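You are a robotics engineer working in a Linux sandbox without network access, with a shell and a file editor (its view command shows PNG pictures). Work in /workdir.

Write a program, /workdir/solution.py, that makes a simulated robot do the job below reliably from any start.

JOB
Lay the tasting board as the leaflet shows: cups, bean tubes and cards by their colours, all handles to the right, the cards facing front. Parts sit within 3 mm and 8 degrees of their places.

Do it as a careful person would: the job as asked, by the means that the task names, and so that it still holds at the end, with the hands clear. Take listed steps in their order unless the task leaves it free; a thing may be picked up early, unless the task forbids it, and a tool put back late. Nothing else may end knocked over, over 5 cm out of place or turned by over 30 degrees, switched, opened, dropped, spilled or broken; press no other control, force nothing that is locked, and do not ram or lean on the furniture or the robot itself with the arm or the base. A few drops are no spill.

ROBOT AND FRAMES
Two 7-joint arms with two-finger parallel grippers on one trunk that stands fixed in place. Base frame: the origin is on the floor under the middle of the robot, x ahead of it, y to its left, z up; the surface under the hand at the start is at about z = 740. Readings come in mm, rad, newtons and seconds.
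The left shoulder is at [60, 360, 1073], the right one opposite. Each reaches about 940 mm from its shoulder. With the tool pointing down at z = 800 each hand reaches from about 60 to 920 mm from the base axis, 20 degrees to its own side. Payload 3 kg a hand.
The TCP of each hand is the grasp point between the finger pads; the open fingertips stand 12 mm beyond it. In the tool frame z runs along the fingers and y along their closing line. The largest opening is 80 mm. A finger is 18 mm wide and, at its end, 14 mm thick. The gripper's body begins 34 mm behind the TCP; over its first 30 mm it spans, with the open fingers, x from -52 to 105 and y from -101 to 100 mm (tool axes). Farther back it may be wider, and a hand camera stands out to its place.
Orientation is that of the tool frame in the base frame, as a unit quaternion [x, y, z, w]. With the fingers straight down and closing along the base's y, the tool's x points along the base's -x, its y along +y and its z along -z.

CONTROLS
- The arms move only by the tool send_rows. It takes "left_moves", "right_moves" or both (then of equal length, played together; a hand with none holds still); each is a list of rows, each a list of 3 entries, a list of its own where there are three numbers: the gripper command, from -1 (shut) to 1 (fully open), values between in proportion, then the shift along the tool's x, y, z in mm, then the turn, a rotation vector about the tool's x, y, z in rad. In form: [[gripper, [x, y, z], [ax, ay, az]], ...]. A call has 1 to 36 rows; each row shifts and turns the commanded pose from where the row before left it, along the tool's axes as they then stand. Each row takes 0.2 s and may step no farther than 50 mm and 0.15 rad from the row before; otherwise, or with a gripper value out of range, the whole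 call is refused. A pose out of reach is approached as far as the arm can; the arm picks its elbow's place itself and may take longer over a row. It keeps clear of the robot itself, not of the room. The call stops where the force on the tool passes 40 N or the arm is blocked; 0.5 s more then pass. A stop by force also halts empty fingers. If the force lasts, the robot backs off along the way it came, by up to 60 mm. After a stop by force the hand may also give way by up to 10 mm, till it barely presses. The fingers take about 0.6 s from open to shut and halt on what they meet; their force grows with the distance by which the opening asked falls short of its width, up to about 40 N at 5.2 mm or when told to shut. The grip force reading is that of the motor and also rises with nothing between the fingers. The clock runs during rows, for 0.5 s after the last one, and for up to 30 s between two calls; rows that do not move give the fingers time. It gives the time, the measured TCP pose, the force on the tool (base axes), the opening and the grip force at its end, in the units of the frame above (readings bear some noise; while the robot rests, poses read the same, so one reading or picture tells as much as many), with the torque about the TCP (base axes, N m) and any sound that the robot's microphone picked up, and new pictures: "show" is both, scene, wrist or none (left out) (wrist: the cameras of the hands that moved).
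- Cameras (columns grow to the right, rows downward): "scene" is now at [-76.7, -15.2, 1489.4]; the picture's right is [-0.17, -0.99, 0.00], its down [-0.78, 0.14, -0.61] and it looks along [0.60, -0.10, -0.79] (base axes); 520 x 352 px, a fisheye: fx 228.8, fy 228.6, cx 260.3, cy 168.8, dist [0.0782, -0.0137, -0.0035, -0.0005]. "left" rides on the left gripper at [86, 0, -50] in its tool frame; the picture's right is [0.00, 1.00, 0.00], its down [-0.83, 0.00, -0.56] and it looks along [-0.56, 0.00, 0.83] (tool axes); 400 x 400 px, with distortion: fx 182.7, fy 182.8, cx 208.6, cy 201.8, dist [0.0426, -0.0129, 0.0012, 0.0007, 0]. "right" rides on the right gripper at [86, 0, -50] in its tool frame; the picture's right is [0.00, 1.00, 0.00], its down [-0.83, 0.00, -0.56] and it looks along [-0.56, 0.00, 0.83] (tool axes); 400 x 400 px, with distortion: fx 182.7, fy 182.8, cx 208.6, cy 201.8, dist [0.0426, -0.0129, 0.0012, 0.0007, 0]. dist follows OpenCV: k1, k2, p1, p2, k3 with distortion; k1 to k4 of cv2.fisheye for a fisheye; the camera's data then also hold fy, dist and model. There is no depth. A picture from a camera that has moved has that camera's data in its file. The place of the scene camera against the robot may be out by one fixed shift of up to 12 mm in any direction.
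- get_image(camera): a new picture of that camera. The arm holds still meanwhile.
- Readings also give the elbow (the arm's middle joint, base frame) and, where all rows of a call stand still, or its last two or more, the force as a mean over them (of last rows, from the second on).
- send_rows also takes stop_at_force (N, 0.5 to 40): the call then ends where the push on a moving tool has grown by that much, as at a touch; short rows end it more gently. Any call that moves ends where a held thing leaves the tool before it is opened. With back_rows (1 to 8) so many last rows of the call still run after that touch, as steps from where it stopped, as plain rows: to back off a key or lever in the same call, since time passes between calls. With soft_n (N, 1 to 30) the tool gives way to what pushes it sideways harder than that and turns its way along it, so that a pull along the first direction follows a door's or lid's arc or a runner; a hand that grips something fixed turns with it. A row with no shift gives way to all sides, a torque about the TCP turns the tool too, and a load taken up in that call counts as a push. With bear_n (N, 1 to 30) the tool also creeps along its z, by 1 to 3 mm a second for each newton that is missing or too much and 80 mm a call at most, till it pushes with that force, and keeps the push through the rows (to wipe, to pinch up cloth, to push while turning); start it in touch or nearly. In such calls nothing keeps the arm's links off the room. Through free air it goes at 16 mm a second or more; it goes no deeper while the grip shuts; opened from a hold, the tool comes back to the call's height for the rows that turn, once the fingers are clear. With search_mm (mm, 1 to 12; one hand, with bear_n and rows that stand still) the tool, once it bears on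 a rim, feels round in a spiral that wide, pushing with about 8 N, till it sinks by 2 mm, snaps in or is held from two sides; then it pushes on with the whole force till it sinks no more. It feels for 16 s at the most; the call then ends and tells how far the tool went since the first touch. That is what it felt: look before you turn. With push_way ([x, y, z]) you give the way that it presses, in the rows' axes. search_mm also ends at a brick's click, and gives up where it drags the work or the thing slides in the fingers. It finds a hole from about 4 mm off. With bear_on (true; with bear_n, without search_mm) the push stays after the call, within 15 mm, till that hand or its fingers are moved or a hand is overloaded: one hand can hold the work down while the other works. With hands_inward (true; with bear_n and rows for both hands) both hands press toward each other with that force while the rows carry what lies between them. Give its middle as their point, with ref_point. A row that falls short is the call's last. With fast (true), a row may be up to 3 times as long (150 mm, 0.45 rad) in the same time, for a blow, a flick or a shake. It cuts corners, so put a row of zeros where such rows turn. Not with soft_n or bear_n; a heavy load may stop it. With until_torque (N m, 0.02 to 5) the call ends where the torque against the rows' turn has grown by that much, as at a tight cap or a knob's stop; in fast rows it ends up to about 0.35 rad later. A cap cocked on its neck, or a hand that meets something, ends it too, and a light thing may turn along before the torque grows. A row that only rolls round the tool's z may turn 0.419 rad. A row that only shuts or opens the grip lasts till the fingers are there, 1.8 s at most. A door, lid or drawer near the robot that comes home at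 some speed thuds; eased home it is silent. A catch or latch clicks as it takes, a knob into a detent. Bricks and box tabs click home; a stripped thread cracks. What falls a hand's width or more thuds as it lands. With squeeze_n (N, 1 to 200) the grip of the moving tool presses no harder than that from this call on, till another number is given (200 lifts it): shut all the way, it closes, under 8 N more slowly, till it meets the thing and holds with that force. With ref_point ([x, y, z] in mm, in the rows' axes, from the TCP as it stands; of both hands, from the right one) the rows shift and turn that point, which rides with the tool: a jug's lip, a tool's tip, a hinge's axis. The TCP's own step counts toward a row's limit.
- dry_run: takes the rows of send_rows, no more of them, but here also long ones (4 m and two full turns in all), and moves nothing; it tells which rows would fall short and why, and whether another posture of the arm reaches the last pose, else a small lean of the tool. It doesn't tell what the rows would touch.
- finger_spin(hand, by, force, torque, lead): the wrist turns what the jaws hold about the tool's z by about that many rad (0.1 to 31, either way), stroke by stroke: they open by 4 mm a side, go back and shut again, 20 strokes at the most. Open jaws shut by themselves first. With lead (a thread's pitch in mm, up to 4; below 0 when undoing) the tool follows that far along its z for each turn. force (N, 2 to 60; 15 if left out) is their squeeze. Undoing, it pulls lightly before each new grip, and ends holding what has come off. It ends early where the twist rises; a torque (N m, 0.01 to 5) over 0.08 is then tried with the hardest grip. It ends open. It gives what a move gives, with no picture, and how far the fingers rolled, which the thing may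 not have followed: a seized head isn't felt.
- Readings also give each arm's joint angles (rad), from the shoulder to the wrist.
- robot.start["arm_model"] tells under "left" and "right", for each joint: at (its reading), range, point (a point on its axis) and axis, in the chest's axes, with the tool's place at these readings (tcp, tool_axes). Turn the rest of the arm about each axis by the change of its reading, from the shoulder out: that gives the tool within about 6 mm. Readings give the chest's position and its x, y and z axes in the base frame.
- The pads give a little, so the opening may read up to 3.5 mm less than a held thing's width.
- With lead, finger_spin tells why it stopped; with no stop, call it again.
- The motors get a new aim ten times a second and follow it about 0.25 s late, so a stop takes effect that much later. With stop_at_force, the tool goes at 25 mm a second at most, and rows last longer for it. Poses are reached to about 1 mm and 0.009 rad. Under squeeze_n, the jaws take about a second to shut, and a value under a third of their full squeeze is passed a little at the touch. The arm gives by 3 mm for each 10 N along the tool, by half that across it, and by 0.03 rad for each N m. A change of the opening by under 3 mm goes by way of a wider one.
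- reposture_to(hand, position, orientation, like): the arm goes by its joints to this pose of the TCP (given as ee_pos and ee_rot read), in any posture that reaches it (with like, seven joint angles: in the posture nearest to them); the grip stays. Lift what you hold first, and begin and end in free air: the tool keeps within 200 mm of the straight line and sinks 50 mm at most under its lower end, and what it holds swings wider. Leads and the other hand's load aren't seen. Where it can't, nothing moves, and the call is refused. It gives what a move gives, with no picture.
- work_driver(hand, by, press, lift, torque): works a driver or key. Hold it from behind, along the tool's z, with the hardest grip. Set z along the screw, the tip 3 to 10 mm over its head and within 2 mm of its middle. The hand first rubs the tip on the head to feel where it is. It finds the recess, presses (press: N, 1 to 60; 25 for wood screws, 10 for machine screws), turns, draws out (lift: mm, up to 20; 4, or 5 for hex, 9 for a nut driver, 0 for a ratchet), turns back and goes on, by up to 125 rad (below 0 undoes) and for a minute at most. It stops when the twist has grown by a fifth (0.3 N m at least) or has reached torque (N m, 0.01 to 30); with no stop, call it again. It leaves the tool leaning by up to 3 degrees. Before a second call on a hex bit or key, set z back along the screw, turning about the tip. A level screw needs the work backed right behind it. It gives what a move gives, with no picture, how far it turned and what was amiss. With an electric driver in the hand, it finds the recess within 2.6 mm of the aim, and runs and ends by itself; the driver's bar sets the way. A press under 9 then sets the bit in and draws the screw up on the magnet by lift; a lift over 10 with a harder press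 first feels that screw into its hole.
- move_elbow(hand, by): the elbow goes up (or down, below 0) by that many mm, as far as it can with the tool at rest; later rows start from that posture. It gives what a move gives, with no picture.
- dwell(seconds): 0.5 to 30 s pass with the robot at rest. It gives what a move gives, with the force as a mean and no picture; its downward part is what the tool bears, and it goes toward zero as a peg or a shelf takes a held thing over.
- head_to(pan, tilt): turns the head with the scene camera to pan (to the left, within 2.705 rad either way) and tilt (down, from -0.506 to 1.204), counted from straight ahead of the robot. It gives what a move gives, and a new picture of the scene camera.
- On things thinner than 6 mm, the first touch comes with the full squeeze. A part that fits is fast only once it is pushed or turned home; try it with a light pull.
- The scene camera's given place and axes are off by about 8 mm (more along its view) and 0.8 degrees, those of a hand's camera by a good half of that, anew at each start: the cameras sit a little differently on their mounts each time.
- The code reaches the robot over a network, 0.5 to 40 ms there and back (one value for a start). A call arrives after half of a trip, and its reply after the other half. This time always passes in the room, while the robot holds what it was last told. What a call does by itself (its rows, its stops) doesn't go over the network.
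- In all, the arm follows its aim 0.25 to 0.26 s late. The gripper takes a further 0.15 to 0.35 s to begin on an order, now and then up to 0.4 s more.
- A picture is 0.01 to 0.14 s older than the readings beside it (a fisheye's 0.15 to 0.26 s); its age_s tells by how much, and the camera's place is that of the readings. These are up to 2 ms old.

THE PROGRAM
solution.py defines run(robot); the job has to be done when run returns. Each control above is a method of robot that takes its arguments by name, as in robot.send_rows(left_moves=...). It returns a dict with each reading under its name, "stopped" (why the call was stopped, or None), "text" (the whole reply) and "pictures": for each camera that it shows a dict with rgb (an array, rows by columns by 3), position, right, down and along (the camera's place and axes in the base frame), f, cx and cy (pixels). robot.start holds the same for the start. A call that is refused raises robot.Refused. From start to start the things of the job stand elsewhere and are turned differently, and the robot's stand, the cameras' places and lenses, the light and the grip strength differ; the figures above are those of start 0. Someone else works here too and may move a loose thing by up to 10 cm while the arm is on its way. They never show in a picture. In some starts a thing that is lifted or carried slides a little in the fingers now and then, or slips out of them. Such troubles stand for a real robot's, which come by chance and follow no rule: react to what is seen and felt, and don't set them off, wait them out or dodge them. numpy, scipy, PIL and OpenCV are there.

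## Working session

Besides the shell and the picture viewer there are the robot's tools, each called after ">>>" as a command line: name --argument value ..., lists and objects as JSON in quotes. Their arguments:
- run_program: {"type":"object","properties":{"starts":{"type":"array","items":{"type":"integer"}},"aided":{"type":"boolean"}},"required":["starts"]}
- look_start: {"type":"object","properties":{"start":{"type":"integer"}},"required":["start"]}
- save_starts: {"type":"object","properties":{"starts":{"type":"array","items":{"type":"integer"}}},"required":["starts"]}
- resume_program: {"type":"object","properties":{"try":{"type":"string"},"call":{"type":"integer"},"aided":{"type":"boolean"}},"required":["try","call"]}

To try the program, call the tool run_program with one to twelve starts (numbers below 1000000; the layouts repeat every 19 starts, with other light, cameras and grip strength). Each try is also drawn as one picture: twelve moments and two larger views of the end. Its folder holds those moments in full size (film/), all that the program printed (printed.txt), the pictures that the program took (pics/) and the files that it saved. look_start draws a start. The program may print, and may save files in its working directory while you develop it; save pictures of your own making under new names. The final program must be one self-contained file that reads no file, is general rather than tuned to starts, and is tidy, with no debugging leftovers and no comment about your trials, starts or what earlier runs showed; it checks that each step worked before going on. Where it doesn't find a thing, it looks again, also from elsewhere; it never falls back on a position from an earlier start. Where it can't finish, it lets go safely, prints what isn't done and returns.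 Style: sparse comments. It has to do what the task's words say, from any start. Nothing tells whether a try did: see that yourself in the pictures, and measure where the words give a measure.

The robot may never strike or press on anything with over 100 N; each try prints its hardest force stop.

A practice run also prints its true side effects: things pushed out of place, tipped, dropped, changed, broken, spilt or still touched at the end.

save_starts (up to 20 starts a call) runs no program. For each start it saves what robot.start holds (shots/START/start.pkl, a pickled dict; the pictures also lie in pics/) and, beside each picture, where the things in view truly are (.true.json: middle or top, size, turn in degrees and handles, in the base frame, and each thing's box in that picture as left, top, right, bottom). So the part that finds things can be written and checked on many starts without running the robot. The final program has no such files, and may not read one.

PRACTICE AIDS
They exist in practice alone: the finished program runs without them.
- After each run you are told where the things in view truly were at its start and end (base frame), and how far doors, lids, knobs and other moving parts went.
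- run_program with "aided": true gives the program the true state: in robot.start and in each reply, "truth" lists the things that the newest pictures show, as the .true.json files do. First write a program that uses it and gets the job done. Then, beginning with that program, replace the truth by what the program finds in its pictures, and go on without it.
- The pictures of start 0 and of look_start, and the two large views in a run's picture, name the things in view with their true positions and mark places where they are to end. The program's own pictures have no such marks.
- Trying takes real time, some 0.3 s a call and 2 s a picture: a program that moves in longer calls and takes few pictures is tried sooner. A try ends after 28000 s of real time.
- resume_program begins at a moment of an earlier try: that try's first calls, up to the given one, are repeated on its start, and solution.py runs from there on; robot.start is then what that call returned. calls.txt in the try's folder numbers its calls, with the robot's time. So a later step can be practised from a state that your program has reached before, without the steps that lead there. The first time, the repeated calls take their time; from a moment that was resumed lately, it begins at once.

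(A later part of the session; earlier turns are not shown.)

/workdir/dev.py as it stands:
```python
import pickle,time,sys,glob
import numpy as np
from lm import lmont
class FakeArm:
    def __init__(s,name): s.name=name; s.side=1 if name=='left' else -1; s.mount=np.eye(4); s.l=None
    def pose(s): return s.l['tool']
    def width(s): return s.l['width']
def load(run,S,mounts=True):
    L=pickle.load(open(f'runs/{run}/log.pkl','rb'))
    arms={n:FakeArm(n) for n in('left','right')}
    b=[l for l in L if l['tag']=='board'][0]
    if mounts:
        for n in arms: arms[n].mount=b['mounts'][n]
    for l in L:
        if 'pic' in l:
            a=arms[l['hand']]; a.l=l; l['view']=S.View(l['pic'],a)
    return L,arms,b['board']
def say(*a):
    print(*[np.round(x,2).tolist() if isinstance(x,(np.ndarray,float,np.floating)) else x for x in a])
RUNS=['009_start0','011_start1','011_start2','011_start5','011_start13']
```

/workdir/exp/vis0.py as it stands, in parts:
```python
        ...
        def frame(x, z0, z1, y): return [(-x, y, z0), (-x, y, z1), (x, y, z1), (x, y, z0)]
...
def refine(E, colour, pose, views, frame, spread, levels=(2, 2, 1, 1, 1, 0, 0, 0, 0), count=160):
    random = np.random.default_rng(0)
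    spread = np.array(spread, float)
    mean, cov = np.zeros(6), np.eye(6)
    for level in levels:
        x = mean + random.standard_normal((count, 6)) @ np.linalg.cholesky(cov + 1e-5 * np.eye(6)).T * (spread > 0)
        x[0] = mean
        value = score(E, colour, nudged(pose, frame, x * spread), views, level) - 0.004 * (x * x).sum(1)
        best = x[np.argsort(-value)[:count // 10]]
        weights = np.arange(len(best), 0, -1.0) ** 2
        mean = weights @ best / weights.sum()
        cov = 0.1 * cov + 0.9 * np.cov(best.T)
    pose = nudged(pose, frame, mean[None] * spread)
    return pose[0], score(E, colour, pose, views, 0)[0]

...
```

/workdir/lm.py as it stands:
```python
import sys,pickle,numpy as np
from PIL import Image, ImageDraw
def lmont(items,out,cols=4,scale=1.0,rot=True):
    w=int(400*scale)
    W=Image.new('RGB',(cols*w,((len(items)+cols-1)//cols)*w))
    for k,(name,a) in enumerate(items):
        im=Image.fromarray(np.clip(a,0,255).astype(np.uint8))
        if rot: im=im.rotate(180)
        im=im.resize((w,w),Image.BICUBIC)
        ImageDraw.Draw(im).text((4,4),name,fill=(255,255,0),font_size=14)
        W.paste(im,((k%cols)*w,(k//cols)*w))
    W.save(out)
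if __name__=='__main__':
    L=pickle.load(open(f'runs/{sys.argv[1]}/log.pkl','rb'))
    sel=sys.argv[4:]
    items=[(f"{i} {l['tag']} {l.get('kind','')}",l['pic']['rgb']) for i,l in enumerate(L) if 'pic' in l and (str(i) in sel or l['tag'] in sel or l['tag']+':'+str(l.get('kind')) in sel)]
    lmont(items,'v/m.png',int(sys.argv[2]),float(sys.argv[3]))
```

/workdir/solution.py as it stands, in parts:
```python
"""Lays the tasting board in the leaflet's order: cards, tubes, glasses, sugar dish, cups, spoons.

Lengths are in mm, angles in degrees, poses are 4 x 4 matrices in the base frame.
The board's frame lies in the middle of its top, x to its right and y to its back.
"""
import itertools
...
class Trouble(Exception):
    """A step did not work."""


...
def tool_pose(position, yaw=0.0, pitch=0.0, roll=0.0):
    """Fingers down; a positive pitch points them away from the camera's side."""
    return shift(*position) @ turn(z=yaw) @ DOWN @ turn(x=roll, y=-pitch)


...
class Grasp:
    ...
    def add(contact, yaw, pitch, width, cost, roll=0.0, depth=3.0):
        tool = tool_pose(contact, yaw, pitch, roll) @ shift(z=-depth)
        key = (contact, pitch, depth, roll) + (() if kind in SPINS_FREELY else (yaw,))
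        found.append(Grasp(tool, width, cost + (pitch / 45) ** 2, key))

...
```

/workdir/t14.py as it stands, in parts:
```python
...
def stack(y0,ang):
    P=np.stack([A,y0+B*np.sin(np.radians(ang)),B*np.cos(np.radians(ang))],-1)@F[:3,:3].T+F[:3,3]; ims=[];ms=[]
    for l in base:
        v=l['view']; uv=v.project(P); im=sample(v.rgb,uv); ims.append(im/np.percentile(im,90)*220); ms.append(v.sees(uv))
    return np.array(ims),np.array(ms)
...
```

View /workdir/v/m.png

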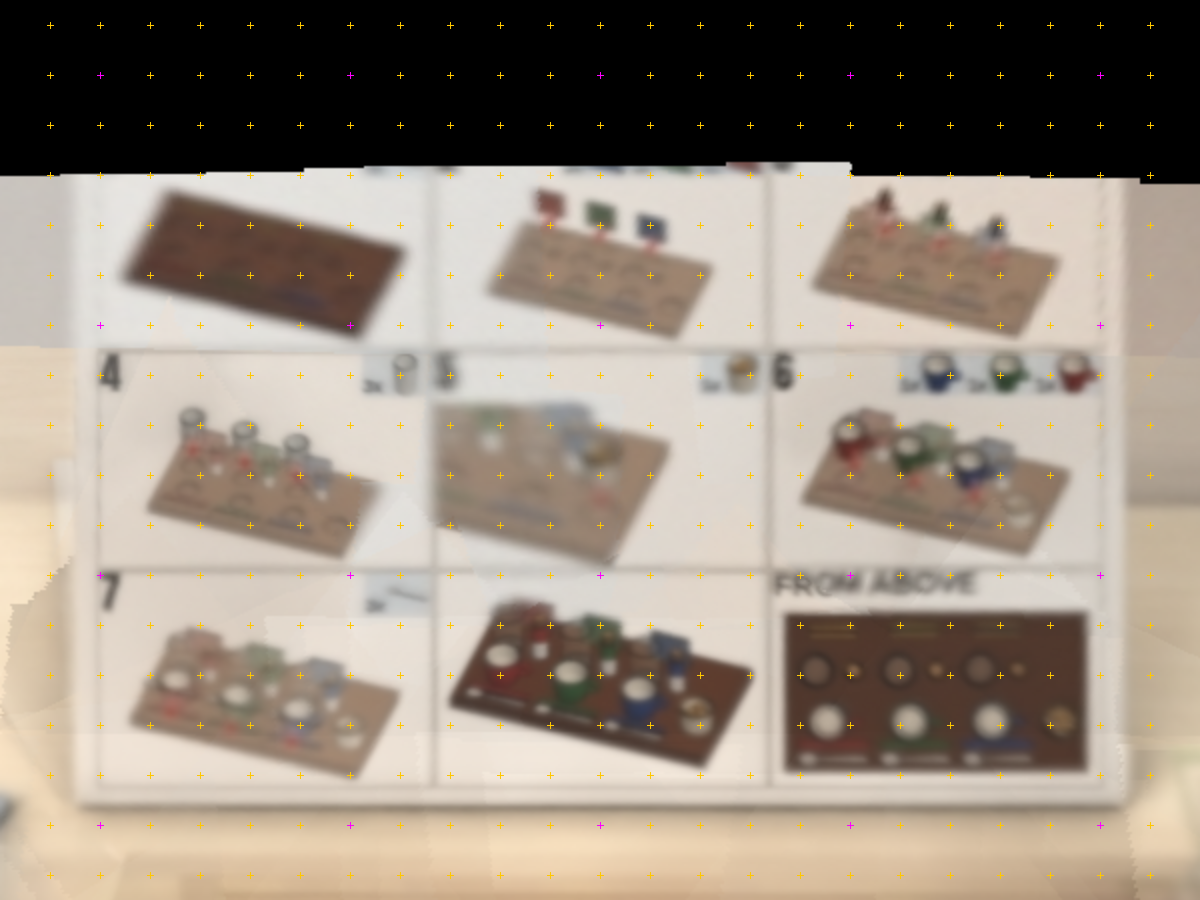

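```bash
cd /workdir && mkdir -p old && cp -r src old/src_v1 && cp solution.py old/solution_aided.py && mv t[0-9]*.py geo.py o1.txt o2.txt cal0.pkl old/ && rm -f mosaic.npy && rm src/*.py
cat > src/a_head.py <<'EOF'
"""Lays the tasting board in the leaflet's order: cards, tubes, glasses, sugar dish, cups, spoons.

Lengths are in mm, angles in degrees, poses are 4 x 4 matrices in the base frame.
The board's frame lies in the middle of its top, x to its right and y to its back.
"""
import itertools
from dataclasses import dataclass
from functools import cached_property

import cv2
import numpy as np
from scipy import ndimage
from scipy.optimize import least_squares
from scipy.spatial import cKDTree
from scipy.spatial.transform import Rotation


class Trouble(Exception):
    """A step did not work."""


# ---------------------------------------------------------------- geometry

def norm(v):
    return np.linalg.norm(v, axis=-1)


def unit(v):
    return v / np.maximum(norm(v), 1e-9)[..., None]


def wrap(angle):
    return (angle + 180) % 360 - 180


def shift(x=0.0, y=0.0, z=0.0):
    v = np.stack(np.broadcast_arrays(x, y, z), -1)
    T = np.tile(np.eye(4), v.shape[:-1] + (1, 1))
    T[..., :3, 3] = v
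    return T


def turn(x=0.0, y=0.0, z=0.0):
    v = np.stack(np.broadcast_arrays(x, y, z), -1)
    T = np.tile(np.eye(4), v.shape[:-1] + (1, 1))
    T[..., :3, :3] = Rotation.from_rotvec(v.reshape(-1, 3), degrees=True).as_matrix().reshape(v.shape + (3,))
    return T


def inv(T):
    return np.linalg.inv(T)


def apply(T, points):
    return points @ np.swapaxes(T[..., :3, :3], -1, -2) + T[..., None, :3, 3]


def rotvec(T):
    return Rotation.from_matrix(T[..., :3, :3]).as_rotvec(degrees=True)


def heading(T):
    return np.degrees(np.arctan2(T[..., 1, 0] - T[..., 0, 1], T[..., 0, 0] + T[..., 1, 1]))


def lean(T):
    return np.degrees(np.arccos(np.clip(T[..., 2, 2], -1, 1)))


def gap(A, B):
    return norm(A[..., :3, 3] - B[..., :3, 3])


def grid(*axes):
    return np.stack(np.meshgrid(*axes, indexing="ij"), -1).reshape(-1, len(axes)).astype(float)


def spaced(lo, hi, step):
    return np.linspace(lo, hi, int(np.ceil(abs(hi - lo) / step)) + 1)


def ring(radius, z, count):
    a = (np.arange(count) + 0.5) * 2 * np.pi / count
    return np.c_[radius * np.cos(a), radius * np.sin(a), np.full(count, float(z))]


def maximise(value, spread, stages, count=160):
    """Cross-entropy search round zero; value(x, stage) rates many rows of parameters at once."""
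    random = np.random.default_rng(0)
    size = len(spread)
    mean, cov = np.zeros(size), np.eye(size)
    for stage in stages:
        x = random.multivariate_normal(mean, cov + 1e-5 * np.eye(size), count, method="cholesky")
        x[0] = mean
        x *= np.greater(spread, 0)
        best = x[np.argsort(0.004 * (x * x).sum(1) - value(x * spread, stage))[:count // 10]]
        mean = np.average(best, 0, np.arange(len(best), 0, -1.0) ** 2)
        cov = 0.1 * cov + 0.9 * np.cov(best.T)
    return mean * spread


DOWN = turn(y=180)


def tool_pose(position, yaw=0.0, pitch=0.0):
    """Fingers down; a positive pitch points them away from the camera's side."""
    return shift(*position) @ turn(z=yaw) @ DOWN @ turn(y=-pitch)


EOF
cat > src/b_things.py <<'EOF'
# ---------------------------------------------------------------- the board and its parts

TABLE_ABOUT = 740.0
BOARD_HALF = np.array([200.0, 105.0])
BOARD_THICK = 24.0
MAT_THICK = 8.0
REST_THICK = 16.0
COLUMNS = {"red": -136.0, "green": -28.0, "blue": 80.0}
ORDER = ("card", "tube", "glass", "dish", "cup", "spoon")
COLOURED = ("card", "tube", "cup")
SPINS_FREELY = ("tube", "glass", "dish")

# A part's frame lies at its foot with z up; x runs along a card or towards a handle, and a card faces -y.
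SEATS = {"card": (0, 82, -14), "tube": (28, 30, -18), "glass": (-22, 30, -10),
         "dish": (84, -38, -10), "cup": (-6, -38, -10), "spoon": (0, -87, -2.5)}
HEIGHT = {"card": 62, "tube": 86, "glass": 72, "dish": 42, "cup": 52, "spoon": 5.5}
PROFILE = {"tube": ((0, 86), (11, 11)), "glass": ((0, 72), (19.5, 23.2)),
           "dish": ((0, 42), (21.5, 25)), "cup": ((0, 15, 32, 52), (17, 22, 25.5, 27.5))}
CUP_HANDLE = grid([30, 35, 40, 45], [-3.5, 3.5], spaced(24, 48, 6))


def radius(kind, z):
    return np.interp(z, *PROFILE[kind])


def surface(kind):
    if kind == "card":
        return grid(spaced(-30, 30, 6), [-1, 1], spaced(0, 62, 7))
    if kind == "spoon":
        return np.r_[grid(spaced(-20, 46, 6), [-3, 3], [1, 4]), ring(1, 5, 12) * [13, 8.5, 1] - [33, 0, 0], [[-33, 0, 0]]]
    top = HEIGHT[kind]
    rings = [ring(radius(kind, z), z, int(radius(kind, z) * 0.9)) for z in spaced(0, top, 10)]
    rings += [ring(radius(kind, top) / 2, z, 6) for z in (0, top)]
    return np.concatenate(rings + [CUP_HANDLE] * (kind == "cup"))


SURFACE = {kind: surface(kind) for kind in ORDER}


def middle(kind):
    return shift(z=HEIGHT[kind] / 2)


def resting(kind, attitude):
    """The part's pose in that attitude, on a level surface and with its middle over the origin."""
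    T = attitude @ inv(middle(kind))
    return shift(z=-apply(T, SURFACE[kind])[:, 2].min()) @ T


def fallen(kind):
    if kind == "card":
        return [resting(kind, turn(x=side)) for side in (-90, 90)]
    if kind == "spoon":
        return []
    taper = np.degrees(np.arctan2(radius(kind, HEIGHT[kind]) - radius(kind, 0), HEIGHT[kind]))
    return [resting(kind, turn(y=90 - taper) @ turn(z=spin)) for spin in ((-62, 62) if kind == "cup" else (0,))]


FALLEN = {kind: fallen(kind) for kind in ORDER}


@dataclass(eq=False)
class Part:
    kind: str
    colour: str = None
    pose: np.ndarray = None     # None while it is not known where the part is
    column: str = None          # where it belongs, once that is settled

    def __str__(self):
        return f"{self.colour} {self.kind}" if self.colour else self.kind

    def points(self):
        return apply(self.pose, SURFACE[self.kind])

    def centre(self):
        return (self.pose @ middle(self.kind))[:3, 3]


def deviation(kind, pose, wanted):
    """Distance and angle between two poses of a part."""
    error = inv(wanted @ middle(kind)) @ pose @ middle(kind)
    return norm(error[:3, 3]), lean(error) if kind in SPINS_FREELY else norm(rotvec(error))


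EOF
cat > src/c_arm.py <<'EOF'
# ---------------------------------------------------------------- arms

SIDE = {"left": 1, "right": -1}
CAMERA_AT = np.array([86.0, 0.0, -50.0])
CAMERA_AXIS = np.array([-0.5623, 0.0, 0.8269])
FULL_OPENING = 80.0

# Palm, rear box, camera, its stalk and the wrist, as boxes in the tool frame.
HAND_BOXES = np.array([[[-20, -102, -112], [20, 102, -35]], [[-53, -18, -86], [-20, 18, -46]],
                       [[74, -16, -86], [112, 16, -48]], [[20, -6, -100], [74, 6, -68]],
                       [[-70, -92, -165], [48, 48, -108]], [[-65, -65, -290], [65, 65, -165]]], float)


def box_skin(lo, hi, step):
    points = grid(*(spaced(a, b, step) for a, b in zip(lo, hi)))
    return points[((points == lo) | (points == hi)).any(1)]


HAND_SKIN = np.concatenate([box_skin(*box, step) for box, step in zip(HAND_BOXES, (21, 21, 21, 32, 45, 65))])


def finger_skin(opening):
    half = opening / 2
    return np.concatenate([grid([-9, 9], [s * half, s * (half + thick)], [z])
                           for s in (-1, 1) for z, thick in ((12, 14.5), (-5, 20), (-23, 26))])


def box_distance(offset, half):
    return norm(np.maximum(np.abs(offset) - half, 0))


def clearance(tool, points, opening):
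    """Least distance to the points from the hand's body, and from its fingers."""
    q = (points - tool[:3, 3]) @ tool[:3, :3]
    q = q[(np.abs(q[:, 0] - 22) < 115) & (np.abs(q[:, 1]) < 125) & (q[:, 2] < 35)]
    body = box_distance(q[:, None] - HAND_BOXES.mean(1), np.ptp(HAND_BOXES, axis=1) / 2)
    half = np.c_[np.full(len(q), 9.5), np.interp(q[:, 2], [-23, 12], [13, 7.3]), np.full(len(q), 23.5)]
    fingers = box_distance(np.c_[q[:, 0], np.abs(q[:, 1]) - opening / 2 - half[:, 1], q[:, 2] + 11.5], half)
    return body.min(initial=23), fingers.min(initial=23)


def wound(p):
    """Tool poses from rows of position, yaw and tilt."""
    x, y, z, yaw, roll, pitch = np.moveaxis(p, -1, 0)
    return shift(x, y, z) @ turn(z=yaw) @ DOWN @ turn(roll, pitch)


def paced(line, step):
    """Tool poses along a line of unwound poses, one a row, with a soft start and end."""
    legs = np.diff(line, axis=0)
    rows = np.r_[0, np.cumsum(np.maximum(norm(legs[:, :3]) / step, (np.abs(legs[:, 3]) + norm(legs[:, 4:])) / 8))]
    for count in itertools.count(1):
        speeds = np.minimum(np.minimum(np.arange(count), np.arange(count)[::-1]) + 1, 3) / 3
        if speeds.sum() >= rows[-1]:
            at = np.cumsum(speeds) / speeds.sum() * rows[-1]
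            return list(wound(np.stack([np.interp(at, rows, column) for column in line.T], 1)))


class Arm:
    def __init__(self, robot, name):
        self.robot, self.name, self.side = robot, name, SIDE[name]
        self.shoulder = np.add(robot.start["chest position"], robot.start["arm_model"][name]["point"][0])
        self.home = tool_pose((420, 490 * self.side, TABLE_ABOUT + 340))
        self.reply = robot.start
        self.aim = self.pose()
        self.opening = FULL_OPENING
        self.mount = np.eye(4)      # the camera's true pose in the frame of its given one
        self.white = None           # the camera's colour cast

    def pose(self):
        T = shift(*self.reply[self.name + "_ee_pos"])
        T[:3, :3] = Rotation.from_quat(self.reply[self.name + "_ee_rot"]).as_matrix()
        return T

    def width(self):
        return self.reply[self.name + "_width"]

    def flange(self, tools):
        return tools[..., :3, 3] - 207 * tools[..., :3, 2] - self.shoulder

    def easiest_yaw(self, tools):
        flange = self.flange(tools)
        return np.degrees(np.arctan2(flange[..., 1], flange[..., 0])) - 45 * self.side

    def twist(self, tools):
        return wrap(heading(tools @ DOWN) - self.easiest_yaw(tools))

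    def strain(self, tools):
        """A cost for each tool pose: 0 in easy reach, infinite where the arm cannot get."""
        flange, z = self.flange(tools), tools[..., :3, 2]
        reach = np.hypot(norm(np.cross(flange, z)) - 88, (flange * z).sum(-1))
        outward = (unit(flange[..., :2]) * z[..., :2]).sum(-1)
        excess = np.maximum([(reach - 665) / 42, (360 - norm(flange)) / 55, (outward - 0.6) / 0.22], 0)
        cost = (excess ** 2).sum(0) + np.maximum(np.abs(self.twist(tools)) / 35 - 3.4, 0) ** 2
        return np.where((excess > 1).any(0), np.inf, cost)

    def unwound(self, start, end):
        """Two poses as rows of position, yaw and tilt, with the yaw counted the way the wrist can turn."""
        ends = np.array([start, end])
        yaw = self.easiest_yaw(ends) + self.twist(ends)
        if abs(wrap(yaw[1] - yaw[0])) < 25:
            yaw[1] = yaw[0] + wrap(yaw[1] - yaw[0])
        return np.c_[ends[:, :3, 3], yaw, rotvec(inv(turn(z=yaw) @ DOWN) @ ends)[:, :2]]

    def rows(self, poses):
        grip = float(np.clip(self.opening / 40 - 1, -1, 1))
        steps = inv(np.array([self.aim] + poses[:-1])) @ np.array(poses)
        return {self.name + "_moves": [[grip, s[:3, 3].tolist(), np.radians(rotvec(s)).tolist()] for s in steps]}

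    def can_reach(self, *tools):
        """Asks the robot whether the hand could go through these poses from where it is."""
        lines = (self.unwound(a, b) for a, b in zip((self.aim,) + tools, tools))
        poses = [T for line in lines for T in wound(np.linspace(*line, 4)[1:])]
        try:
            return "would fall short" not in self.robot.dry_run(**self.rows(poses))["text"]
        except self.robot.Refused:
            return False

    def follow(self, poses, **options):
        """Runs through the poses, one a row; returns why it was stopped, if it was."""
        for first in range(0, len(poses), 36):
            chunk = poses[first:first + 36]
            self.reply = self.robot.send_rows(**self.rows(chunk), **options)
            why = self.reply["stopped"] or ("out of reach" if "out of reach" in self.reply["text"] else None)
            self.aim = self.pose() if why else chunk[-1]
            if why:
                return why
        return None

    def run(self, poses):
        why = self.follow(poses + poses[-1:])
        if why:
            raise Trouble(f"the {self.name} arm stopped: {why}")

    def move(self, goal, step=44.0):
        self.run(paced(self.unwound(self.aim, goal), step))

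    def set_fingers(self, opening):
        self.opening = opening
        self.follow([self.aim] * 3)

    def settle(self, target, tolerance=0.5):
        """Trims the aim sideways until the measured place is the target's."""
        for _ in range(4):
            error = target[:2, 3] - self.pose()[:2, 3]
            if norm(error) < tolerance:
                return
            self.follow([shift(*np.clip(0.7 * error, -3, 3)) @ self.aim])

    def feel_down(self, height, force=4.0, step=4.0):
        """Lowers the hand to that height or till it touches; returns why it was stopped, if it was."""
        drops = spaced(0, max(self.aim[2, 3] - height, 0.1), step)[1:]
        return self.follow(list(shift(z=-drops) @ self.aim), stop_at_force=force)

    def viewpoint(self, target, height, yaw=0.0, pitch=-20.0):
        """A tool pose in reach whose camera looks at the target from that height."""
        T = tool_pose((0, 0, 0), yaw, pitch)
        axis = T[:3, :3] @ CAMERA_AXIS
        T[:3, 3] = target + axis * height / axis[2] - T[:3, :3] @ CAMERA_AT
        for _ in range(60):
            if self.strain(T) < 0.5:
                break
            T[:2, 3] += 12 * unit(self.shoulder[:2] + (450, 0) - T[:2, 3])
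        return T

    def look(self):
        return View(self.robot.get_image(camera=self.name)["pictures"][self.name], self)


EOF
cat > src/d_view.py <<'EOF'
# ---------------------------------------------------------------- pictures

def blur(image, sigma):
    return cv2.GaussianBlur(image, (0, 0), sigma)


def disc(radius):
    return cv2.getStructuringElement(cv2.MORPH_ELLIPSE, (2 * round(radius) + 1,) * 2)


def sample(image, uv, method=cv2.INTER_LINEAR):
    count = uv.size // 2
    flat = np.zeros((count // 1024 + 1, 1024, 2), np.float32)
    flat.reshape(-1, 2)[:count] = uv.reshape(-1, 2)
    values = cv2.remap(image, flat, None, method, borderMode=cv2.BORDER_REPLICATE)
    return values.reshape(-1, *image.shape[2:])[:count].reshape(uv.shape[:-1] + image.shape[2:])


def chroma(rgb):
    """Redness and blueness, whatever the brightness."""
    ln = np.log(rgb + 4)
    return ln[..., ::2] - ln[..., 1:2]


class View:
    """A hand camera's picture; it follows the arm's current estimate of the camera's mount."""

    def __init__(self, picture, arm):
        self.arm, self.tool, self.width = arm, arm.pose(), arm.width()
        self.rgb = picture["rgb"].astype(np.float32)
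        self.given = shift(*picture["position"])
        self.given[:3, :3] = np.stack([picture["right"], picture["down"], picture["along"]], 1)
        self.optics = [float(v) for v in (picture["f"], picture["fy"], picture["cx"] - 0.5, picture["cy"] - 0.5,
                                          *picture["dist"][:4])]
        self.mask_fingers()

    @property
    def camera(self):
        return self.given @ self.arm.mount

    def lens(self, x, y, z):
        fx, fy, cx, cy, k1, k2, p1, p2 = self.optics
        z = np.maximum(z, 1)
        x, y = x / z, y / z
        r2 = np.minimum(x * x + y * y, 3)
        gain = 1 + r2 * (k1 + k2 * r2) + 2 * p1 * np.clip(y, -2, 2) + 2 * p2 * np.clip(x, -2, 2)
        return np.stack([(x * gain + p2 * r2) * fx + cx, (y * gain + p1 * r2) * fy + cy], -1)

    def project(self, points):
        camera = self.camera
        return self.lens(*np.moveaxis((points - camera[:3, 3]) @ camera[:3, :3], -1, 0))

    def mask_fingers(self):
        inner = self.width / 2
        solids = [grid([-20, 20], [-100, 100], [-34])]
        for side in (-1, 1):
            solids.append(grid([-9.5, 9.5], [side * (inner - 1), side * (inner + 15)], [-7, 12]))
            solids.append(np.r_[grid([-10, 10], [side * (inner + 6), side * (inner + 16)], [-4]),
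                                grid([-11, 11], [side * (inner + 8), side * (inner + 27)], [-20, -36])])
        hand = np.zeros(self.rgb.shape[:2], np.uint8)
        for solid in solids:
            cv2.fillConvexPoly(hand, cv2.convexHull(self.project(apply(self.tool, solid)).round().astype(np.int32)), 1)
        hand = cv2.dilate(hand, disc(12 if self.arm.white is None else 2))
        self.free = np.pad(1 - hand[3:-3, 3:-3], 3)

    def sees(self, uv):
        return sample(self.free, uv, cv2.INTER_NEAREST) > 0

    @cached_property
    def ridges(self):
        """Edges as doubled-angle vectors of even strength, sharp and in two degrees of blur."""
        ln = np.log(self.rgb + 12)
        layers = np.dstack([blur(ln.mean(2), 0.8), blur(ln[..., ::2] - ln[..., 1:2], 1.1)])
        gx, gy = cv2.Scharr(layers, -1, 1, 0), cv2.Scharr(layers, -1, 0, 1)
        field = np.dstack([(gx * gx - gy * gy).sum(2), 2 * (gx * gy).sum(2)])
        energy = norm(field)
        field *= (self.free / (blur(cv2.dilate(energy, np.ones((5, 5))), 1) + 9 * np.percentile(energy, 25)))[..., None]
        field -= blur(field, 4)
        return field * 1.4, blur(field, 1.0) * 2.0, blur(field, 1.8) * 3.2

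    @cached_property
    def tint(self):
        return (chroma(blur(self.rgb, 0.6)) - self.arm.white).astype(np.float32)

    @cached_property
    def paint(self):
        a, b = np.moveaxis(self.tint, -1, 0)
        excess = {"red": np.minimum(a - 0.15, a + 1.5 * b - 0.08), "green": np.minimum(-a - 0.04, -b - 0.3 * a - 0.02),
                  "blue": np.minimum(b, 0.5 * b - a) - 0.09, "brown": 2 * np.minimum(-b - 0.6 * a - 0.08, a - 0.1)}
        return {colour: np.clip(value / 0.2, 0, 1) for colour, value in excess.items()}


def overlay(views, layer, points):
    """The mean of a layer over the views that see each point, and how many do."""
    total = count = 0
    for view in views:
        uv = view.project(points)
        seen = view.sees(uv)
        total, count = total + sample(layer(view), uv) * seen, count + seen
    return total / np.maximum(count, 1), count


# ---------------------------------------------------------------- the board's pose and the cameras' mounts

CELL = 4.0
FLOOR_PLAN = grid(np.arange(0, 1200, CELL), np.arange(-1000, 1000, CELL), [0]).reshape(300, 500, 3)


def board_edges():
    """Rows of point, outward normal and the colour contrast that falls across the edge."""
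    contrast = {"red": (1, -0.5, -0.5), "green": (-1, 1, 0), "blue": (-1, 0, 1)}
    rows = []
    for s in (-1, 1):
        for colour, x in COLUMNS.items():
            rows += [(x + t, -68 + 4 * s, 0.3, 0, s, 0, *contrast[colour]) for t in spaced(-42, 42, 8)]
            rows += [(x + 46 * s, -68 + t, 0.3, s, 0, 0, *contrast[colour]) for t in (-1.2, 0, 1.2)]
            rows += [(x + t, 82 + 8.3 * s, 0.3, 0, s, 0, 0.2, 0.6, -0.8) for t in spaced(-26, 26, 9)]
            rows += [(x + 31.3 * s, 82 + t, 0.3, s, 0, 0, 0.2, 0.6, -0.8) for t in (-5.5, 5.5)]
        rows += [(t, 105 * s, 0, 0, s, 0, -0.33, -0.33, -0.33) for t in spaced(-190, 190, 10)]
        rows += [(200 * s, t, 0, s, 0, 0, -0.33, -0.33, -0.33) for t in spaced(-95, 95, 10)]
    return np.array(rows, float)


BOARD_EDGES = board_edges()


def guess_board(views, height):
    """The reddest rectangle of the board's size, but for a half turn, and how much it stands out."""
    redness, count = overlay(views, lambda v: np.clip(chroma(v.rgb)[..., 0] - np.median(chroma(v.rgb)[..., 0]), -0.3, 0.3),
                             FLOOR_PLAN + (0, 0, height))
    window = grid(*[np.arange(-64, 65) * CELL] * 2, [0]).reshape(129, 129, 3)
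    best = 0, None
    for yaw in range(0, 180, 3):
        outside = (np.abs(apply(turn(z=-yaw), window)[..., :2]) - BOARD_HALF).max(-1)
        inner, rim = (outside < 0) & (outside > -50), (outside >= 0) & (outside < 28)
        response = cv2.filter2D(redness, -1, inner / inner.sum() - rim / rim.sum())
        if response.max() > best[0]:
            best = response.max(), shift(*FLOOR_PLAN.reshape(-1, 3)[response.argmax(), :2], height) @ turn(z=yaw)
    return best[::-1]


def match_board(view, board, reach):
    points, normals = apply(board, BOARD_EDGES[:, :3]), BOARD_EDGES[:, 3:6] @ board[:3, :3].T
    uv = view.project(points)
    along = unit(view.project(points + np.cross([0, 0, 0.5], normals)) - uv)
    across = along[:, ::-1] * [1, -1]
    across *= np.sign(((view.project(points + normals / 2) - uv) * across).sum(1, keepdims=True))
    s = np.arange(-reach - 2, reach + 2.01, 0.25)
    line = uv[:, None] + across[:, None] * s[:, None]
    profile = sum(sample(view.rgb, line + along[:, None] * k, cv2.INTER_CUBIC) for k in (-0.7, 0, 0.7)) / 3
    fall = -4 * ndimage.gaussian_filter1d((profile * BOARD_EDGES[:, None, 6:]).sum(-1), 3, axis=1, order=1)
    best = fall[:, 8:-8].argmax(1) + 8
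    left, peak, right = (fall[np.arange(len(best)), best + k] for k in (-1, 0, 1))
    offset = s[best] + 0.125 * np.clip((left - right) / (left - 2 * peak + right - 1e-9), -1, 1)
    is_outline = BOARD_EDGES[:, 2] == 0
    usable = view.sees(uv) & (~is_outline | (((view.camera[:3, 3] - points) * normals).sum(1) < -5))
    found = usable & (peak > 3) & (peak >= np.maximum(left, right))
    return found, (uv + across * offset[:, None])[found], across[found], usable.sum()


def fit_board(views, board, arms=(), reaches=(10, 7, 5, 3, 2)):
    """Refines the board's pose, and the mounts of the given arms; also returns the share of edges that fit."""
    for reach in reaches:
        matches = [match_board(view, board, reach) for view in views]
        mounts = [arm.mount for arm in arms]

        def place(x):
            for arm, mount, change in zip(arms, mounts, x[4:].reshape(-1, 6)):
                arm.mount = mount @ shift(*change[:3]) @ turn(*change[3:])
            return board @ shift(x[0], x[1], x[3] if arms else 0) @ turn(z=x[2])

        def residuals(x):
            points = apply(place(x), BOARD_EDGES[:, :3])
            errors = [((view.project(points[found]) - at) * across).sum(1)
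                      for view, (found, at, across, _) in zip(views, matches)]
            return np.concatenate(errors + [0.02 * x])

        fit = least_squares(residuals, np.zeros(4 + 6 * len(arms)), loss="cauchy", f_scale=max(reach / 5, 0.5), max_nfev=25)
        board = place(fit.x)
    return board, (np.abs(fit.fun[:-len(fit.x)]) < 0.8).sum() / max(sum(m[3] for m in matches), 30)


def colour_cast(views, board):
    wood = apply(board, grid(spaced(-180, 180, 6), [-8, -4, 0, 60], [0]))
    colours = [sample(view.rgb, uv)[view.sees(uv)] for view in views for uv in [view.project(wood)]]
    return np.median(chroma(np.concatenate(colours)), 0) - (0.30, -0.16)


EOF
cat > exp/collect.py <<'EOF'
import pickle, time
LOG = []
def snap(arm, tag, **info):
    r = arm.robot.get_image(camera=arm.name)
    LOG.append(dict(tag=tag, hand=arm.name, pic=r['pictures'][arm.name], truth=r.get('truth'), tool=arm.pose(), width=arm.width(), **info))
    return View(r['pictures'][arm.name], arm)
def say(*a):
    print(*[np.round(x,1).tolist() if isinstance(x,(np.ndarray,float,np.floating)) else x for x in a])
def run(robot):
    try: work(robot)
    finally: pickle.dump(LOG, open('log.pkl','wb'))
def work(robot):
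    LOG.append(dict(tag='start', truth=robot.start.get('truth')))
    arms = [Arm(robot,'left'), Arm(robot,'right')]
    for a in arms: a.move(a.home)
    a = arms[0]; a.move(a.viewpoint((560, 30, 740), 420, 0, -14))
    board, q0 = guess_board([snap(a, 'first')], 764)
    c = board[:3,3]; views = []
    for a in arms:
        s = a.side
        for (dy, h, yaw, pitch) in ((0,260,0,-25), (0,240,60,-15), (0,240,-120,-15), (0,220,-30,12), (60,200,0,-25)):
            a.move(a.viewpoint(c+[-20,dy*s,0], h, yaw*s, pitch)); views.append(snap(a, 'cal'))
        for x, y, h, pitch in ((-80,190,260,-22), (150,230,270,-12), (170,430,270,-12), (30,620,280,-18), (-80,420,260,-22), (30,340,250,-22)):
            a.move(a.viewpoint((c[0]+x, c[1]+y*s, 740), h, 0, pitch)); snap(a, 'survey')
        a.move(a.home)
    guess, q1 = guess_board(views, 764); fits = []
    for flip in (0, 180):
        for a in arms: a.mount = np.eye(4)
        b, q = fit_board(views, guess @ turn(z=flip), arms); fits.append((q, flip, b, {a.name: a.mount for a in arms}))
    q, _, b, mounts = max(fits)
    say(q0*100, q1*100, [round(f[0],2) for f in fits], (b-board)[:2,3], b[:3,3], heading(b))
    LOG.append(dict(tag='board', board=b, mounts=mounts))
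EOF
cat > mk.sh <<'EOF'
#!/bin/bash
# mk.sh [extra files]: builds solution.py
cd /workdir && cat src/*.py "$@" > solution.py && python -c "import solution" && wc -l solution.py
EOF
chmod +x mk.sh && ./mk.sh exp/collect.py && cat > t_b.py <<'EOF'
from dev import *
import solution as S
from solution import *
FakeArm.white=None
for run in RUNS[1:]:
    L,arms,board=load(run,S,mounts=False); t=time.time()
    g,q=guess_board([l['view'] for l in L if l['tag']=='first'],764); say(run,q*100,(g-board)[:2,3],wrap(heading(g)-heading(board)),time.time()-t)
    vs=[l['view'] for l in L if l['tag']=='cal']; g,q=guess_board(vs,764); say('  ',q*100,(g-board)[:2,3],wrap(heading(g)-heading(board)),time.time()-t)
    for flip in (0,180):
        for a in arms.values(): a.mount=np.eye(4)
        b,q=fit_board(vs,g@turn(z=flip),list(arms.values())); say('   ',q,(b-board)[:3,3],time.time()-t)
EOF
python t_b.py
```

```text
582 solution.py
011_start1 20.3 [-7.7, -0.1] -179.3 1.3
   15.8 [0.3, -0.1] -179.3 2.5
    0.4 [0.1, -0.1, -0.7] 3.0
    1.0 [0.0, -0.0, 0.3] 3.4
011_start2 19.7 [3.2, -0.7] -179.0 1.1
   20.1 [-0.8, -0.7] -179.0 2.4
    0.4 [0.1, -0.1, -0.4] 2.8
    1.0 [0.0, -0.0, 0.4] 3.2
011_start5 21.5 [-0.2, 7.8] -179.5 1.1
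   20.9 [-0.2, -0.2] -179.5 2.4
    0.5 [0.1, -0.1, -0.7] 2.8
    1.0 [0.0, -0.0, 0.3] 3.1
011_start13 20.3 [1.8, 4.4] 1.3 1.1
   19.3 [-2.2, 0.4] 1.3 2.3
    1.0 [0.0, -0.0, 0.2] 2.7
    0.4 [0.0, -0.0, 1.3] 3.2
```

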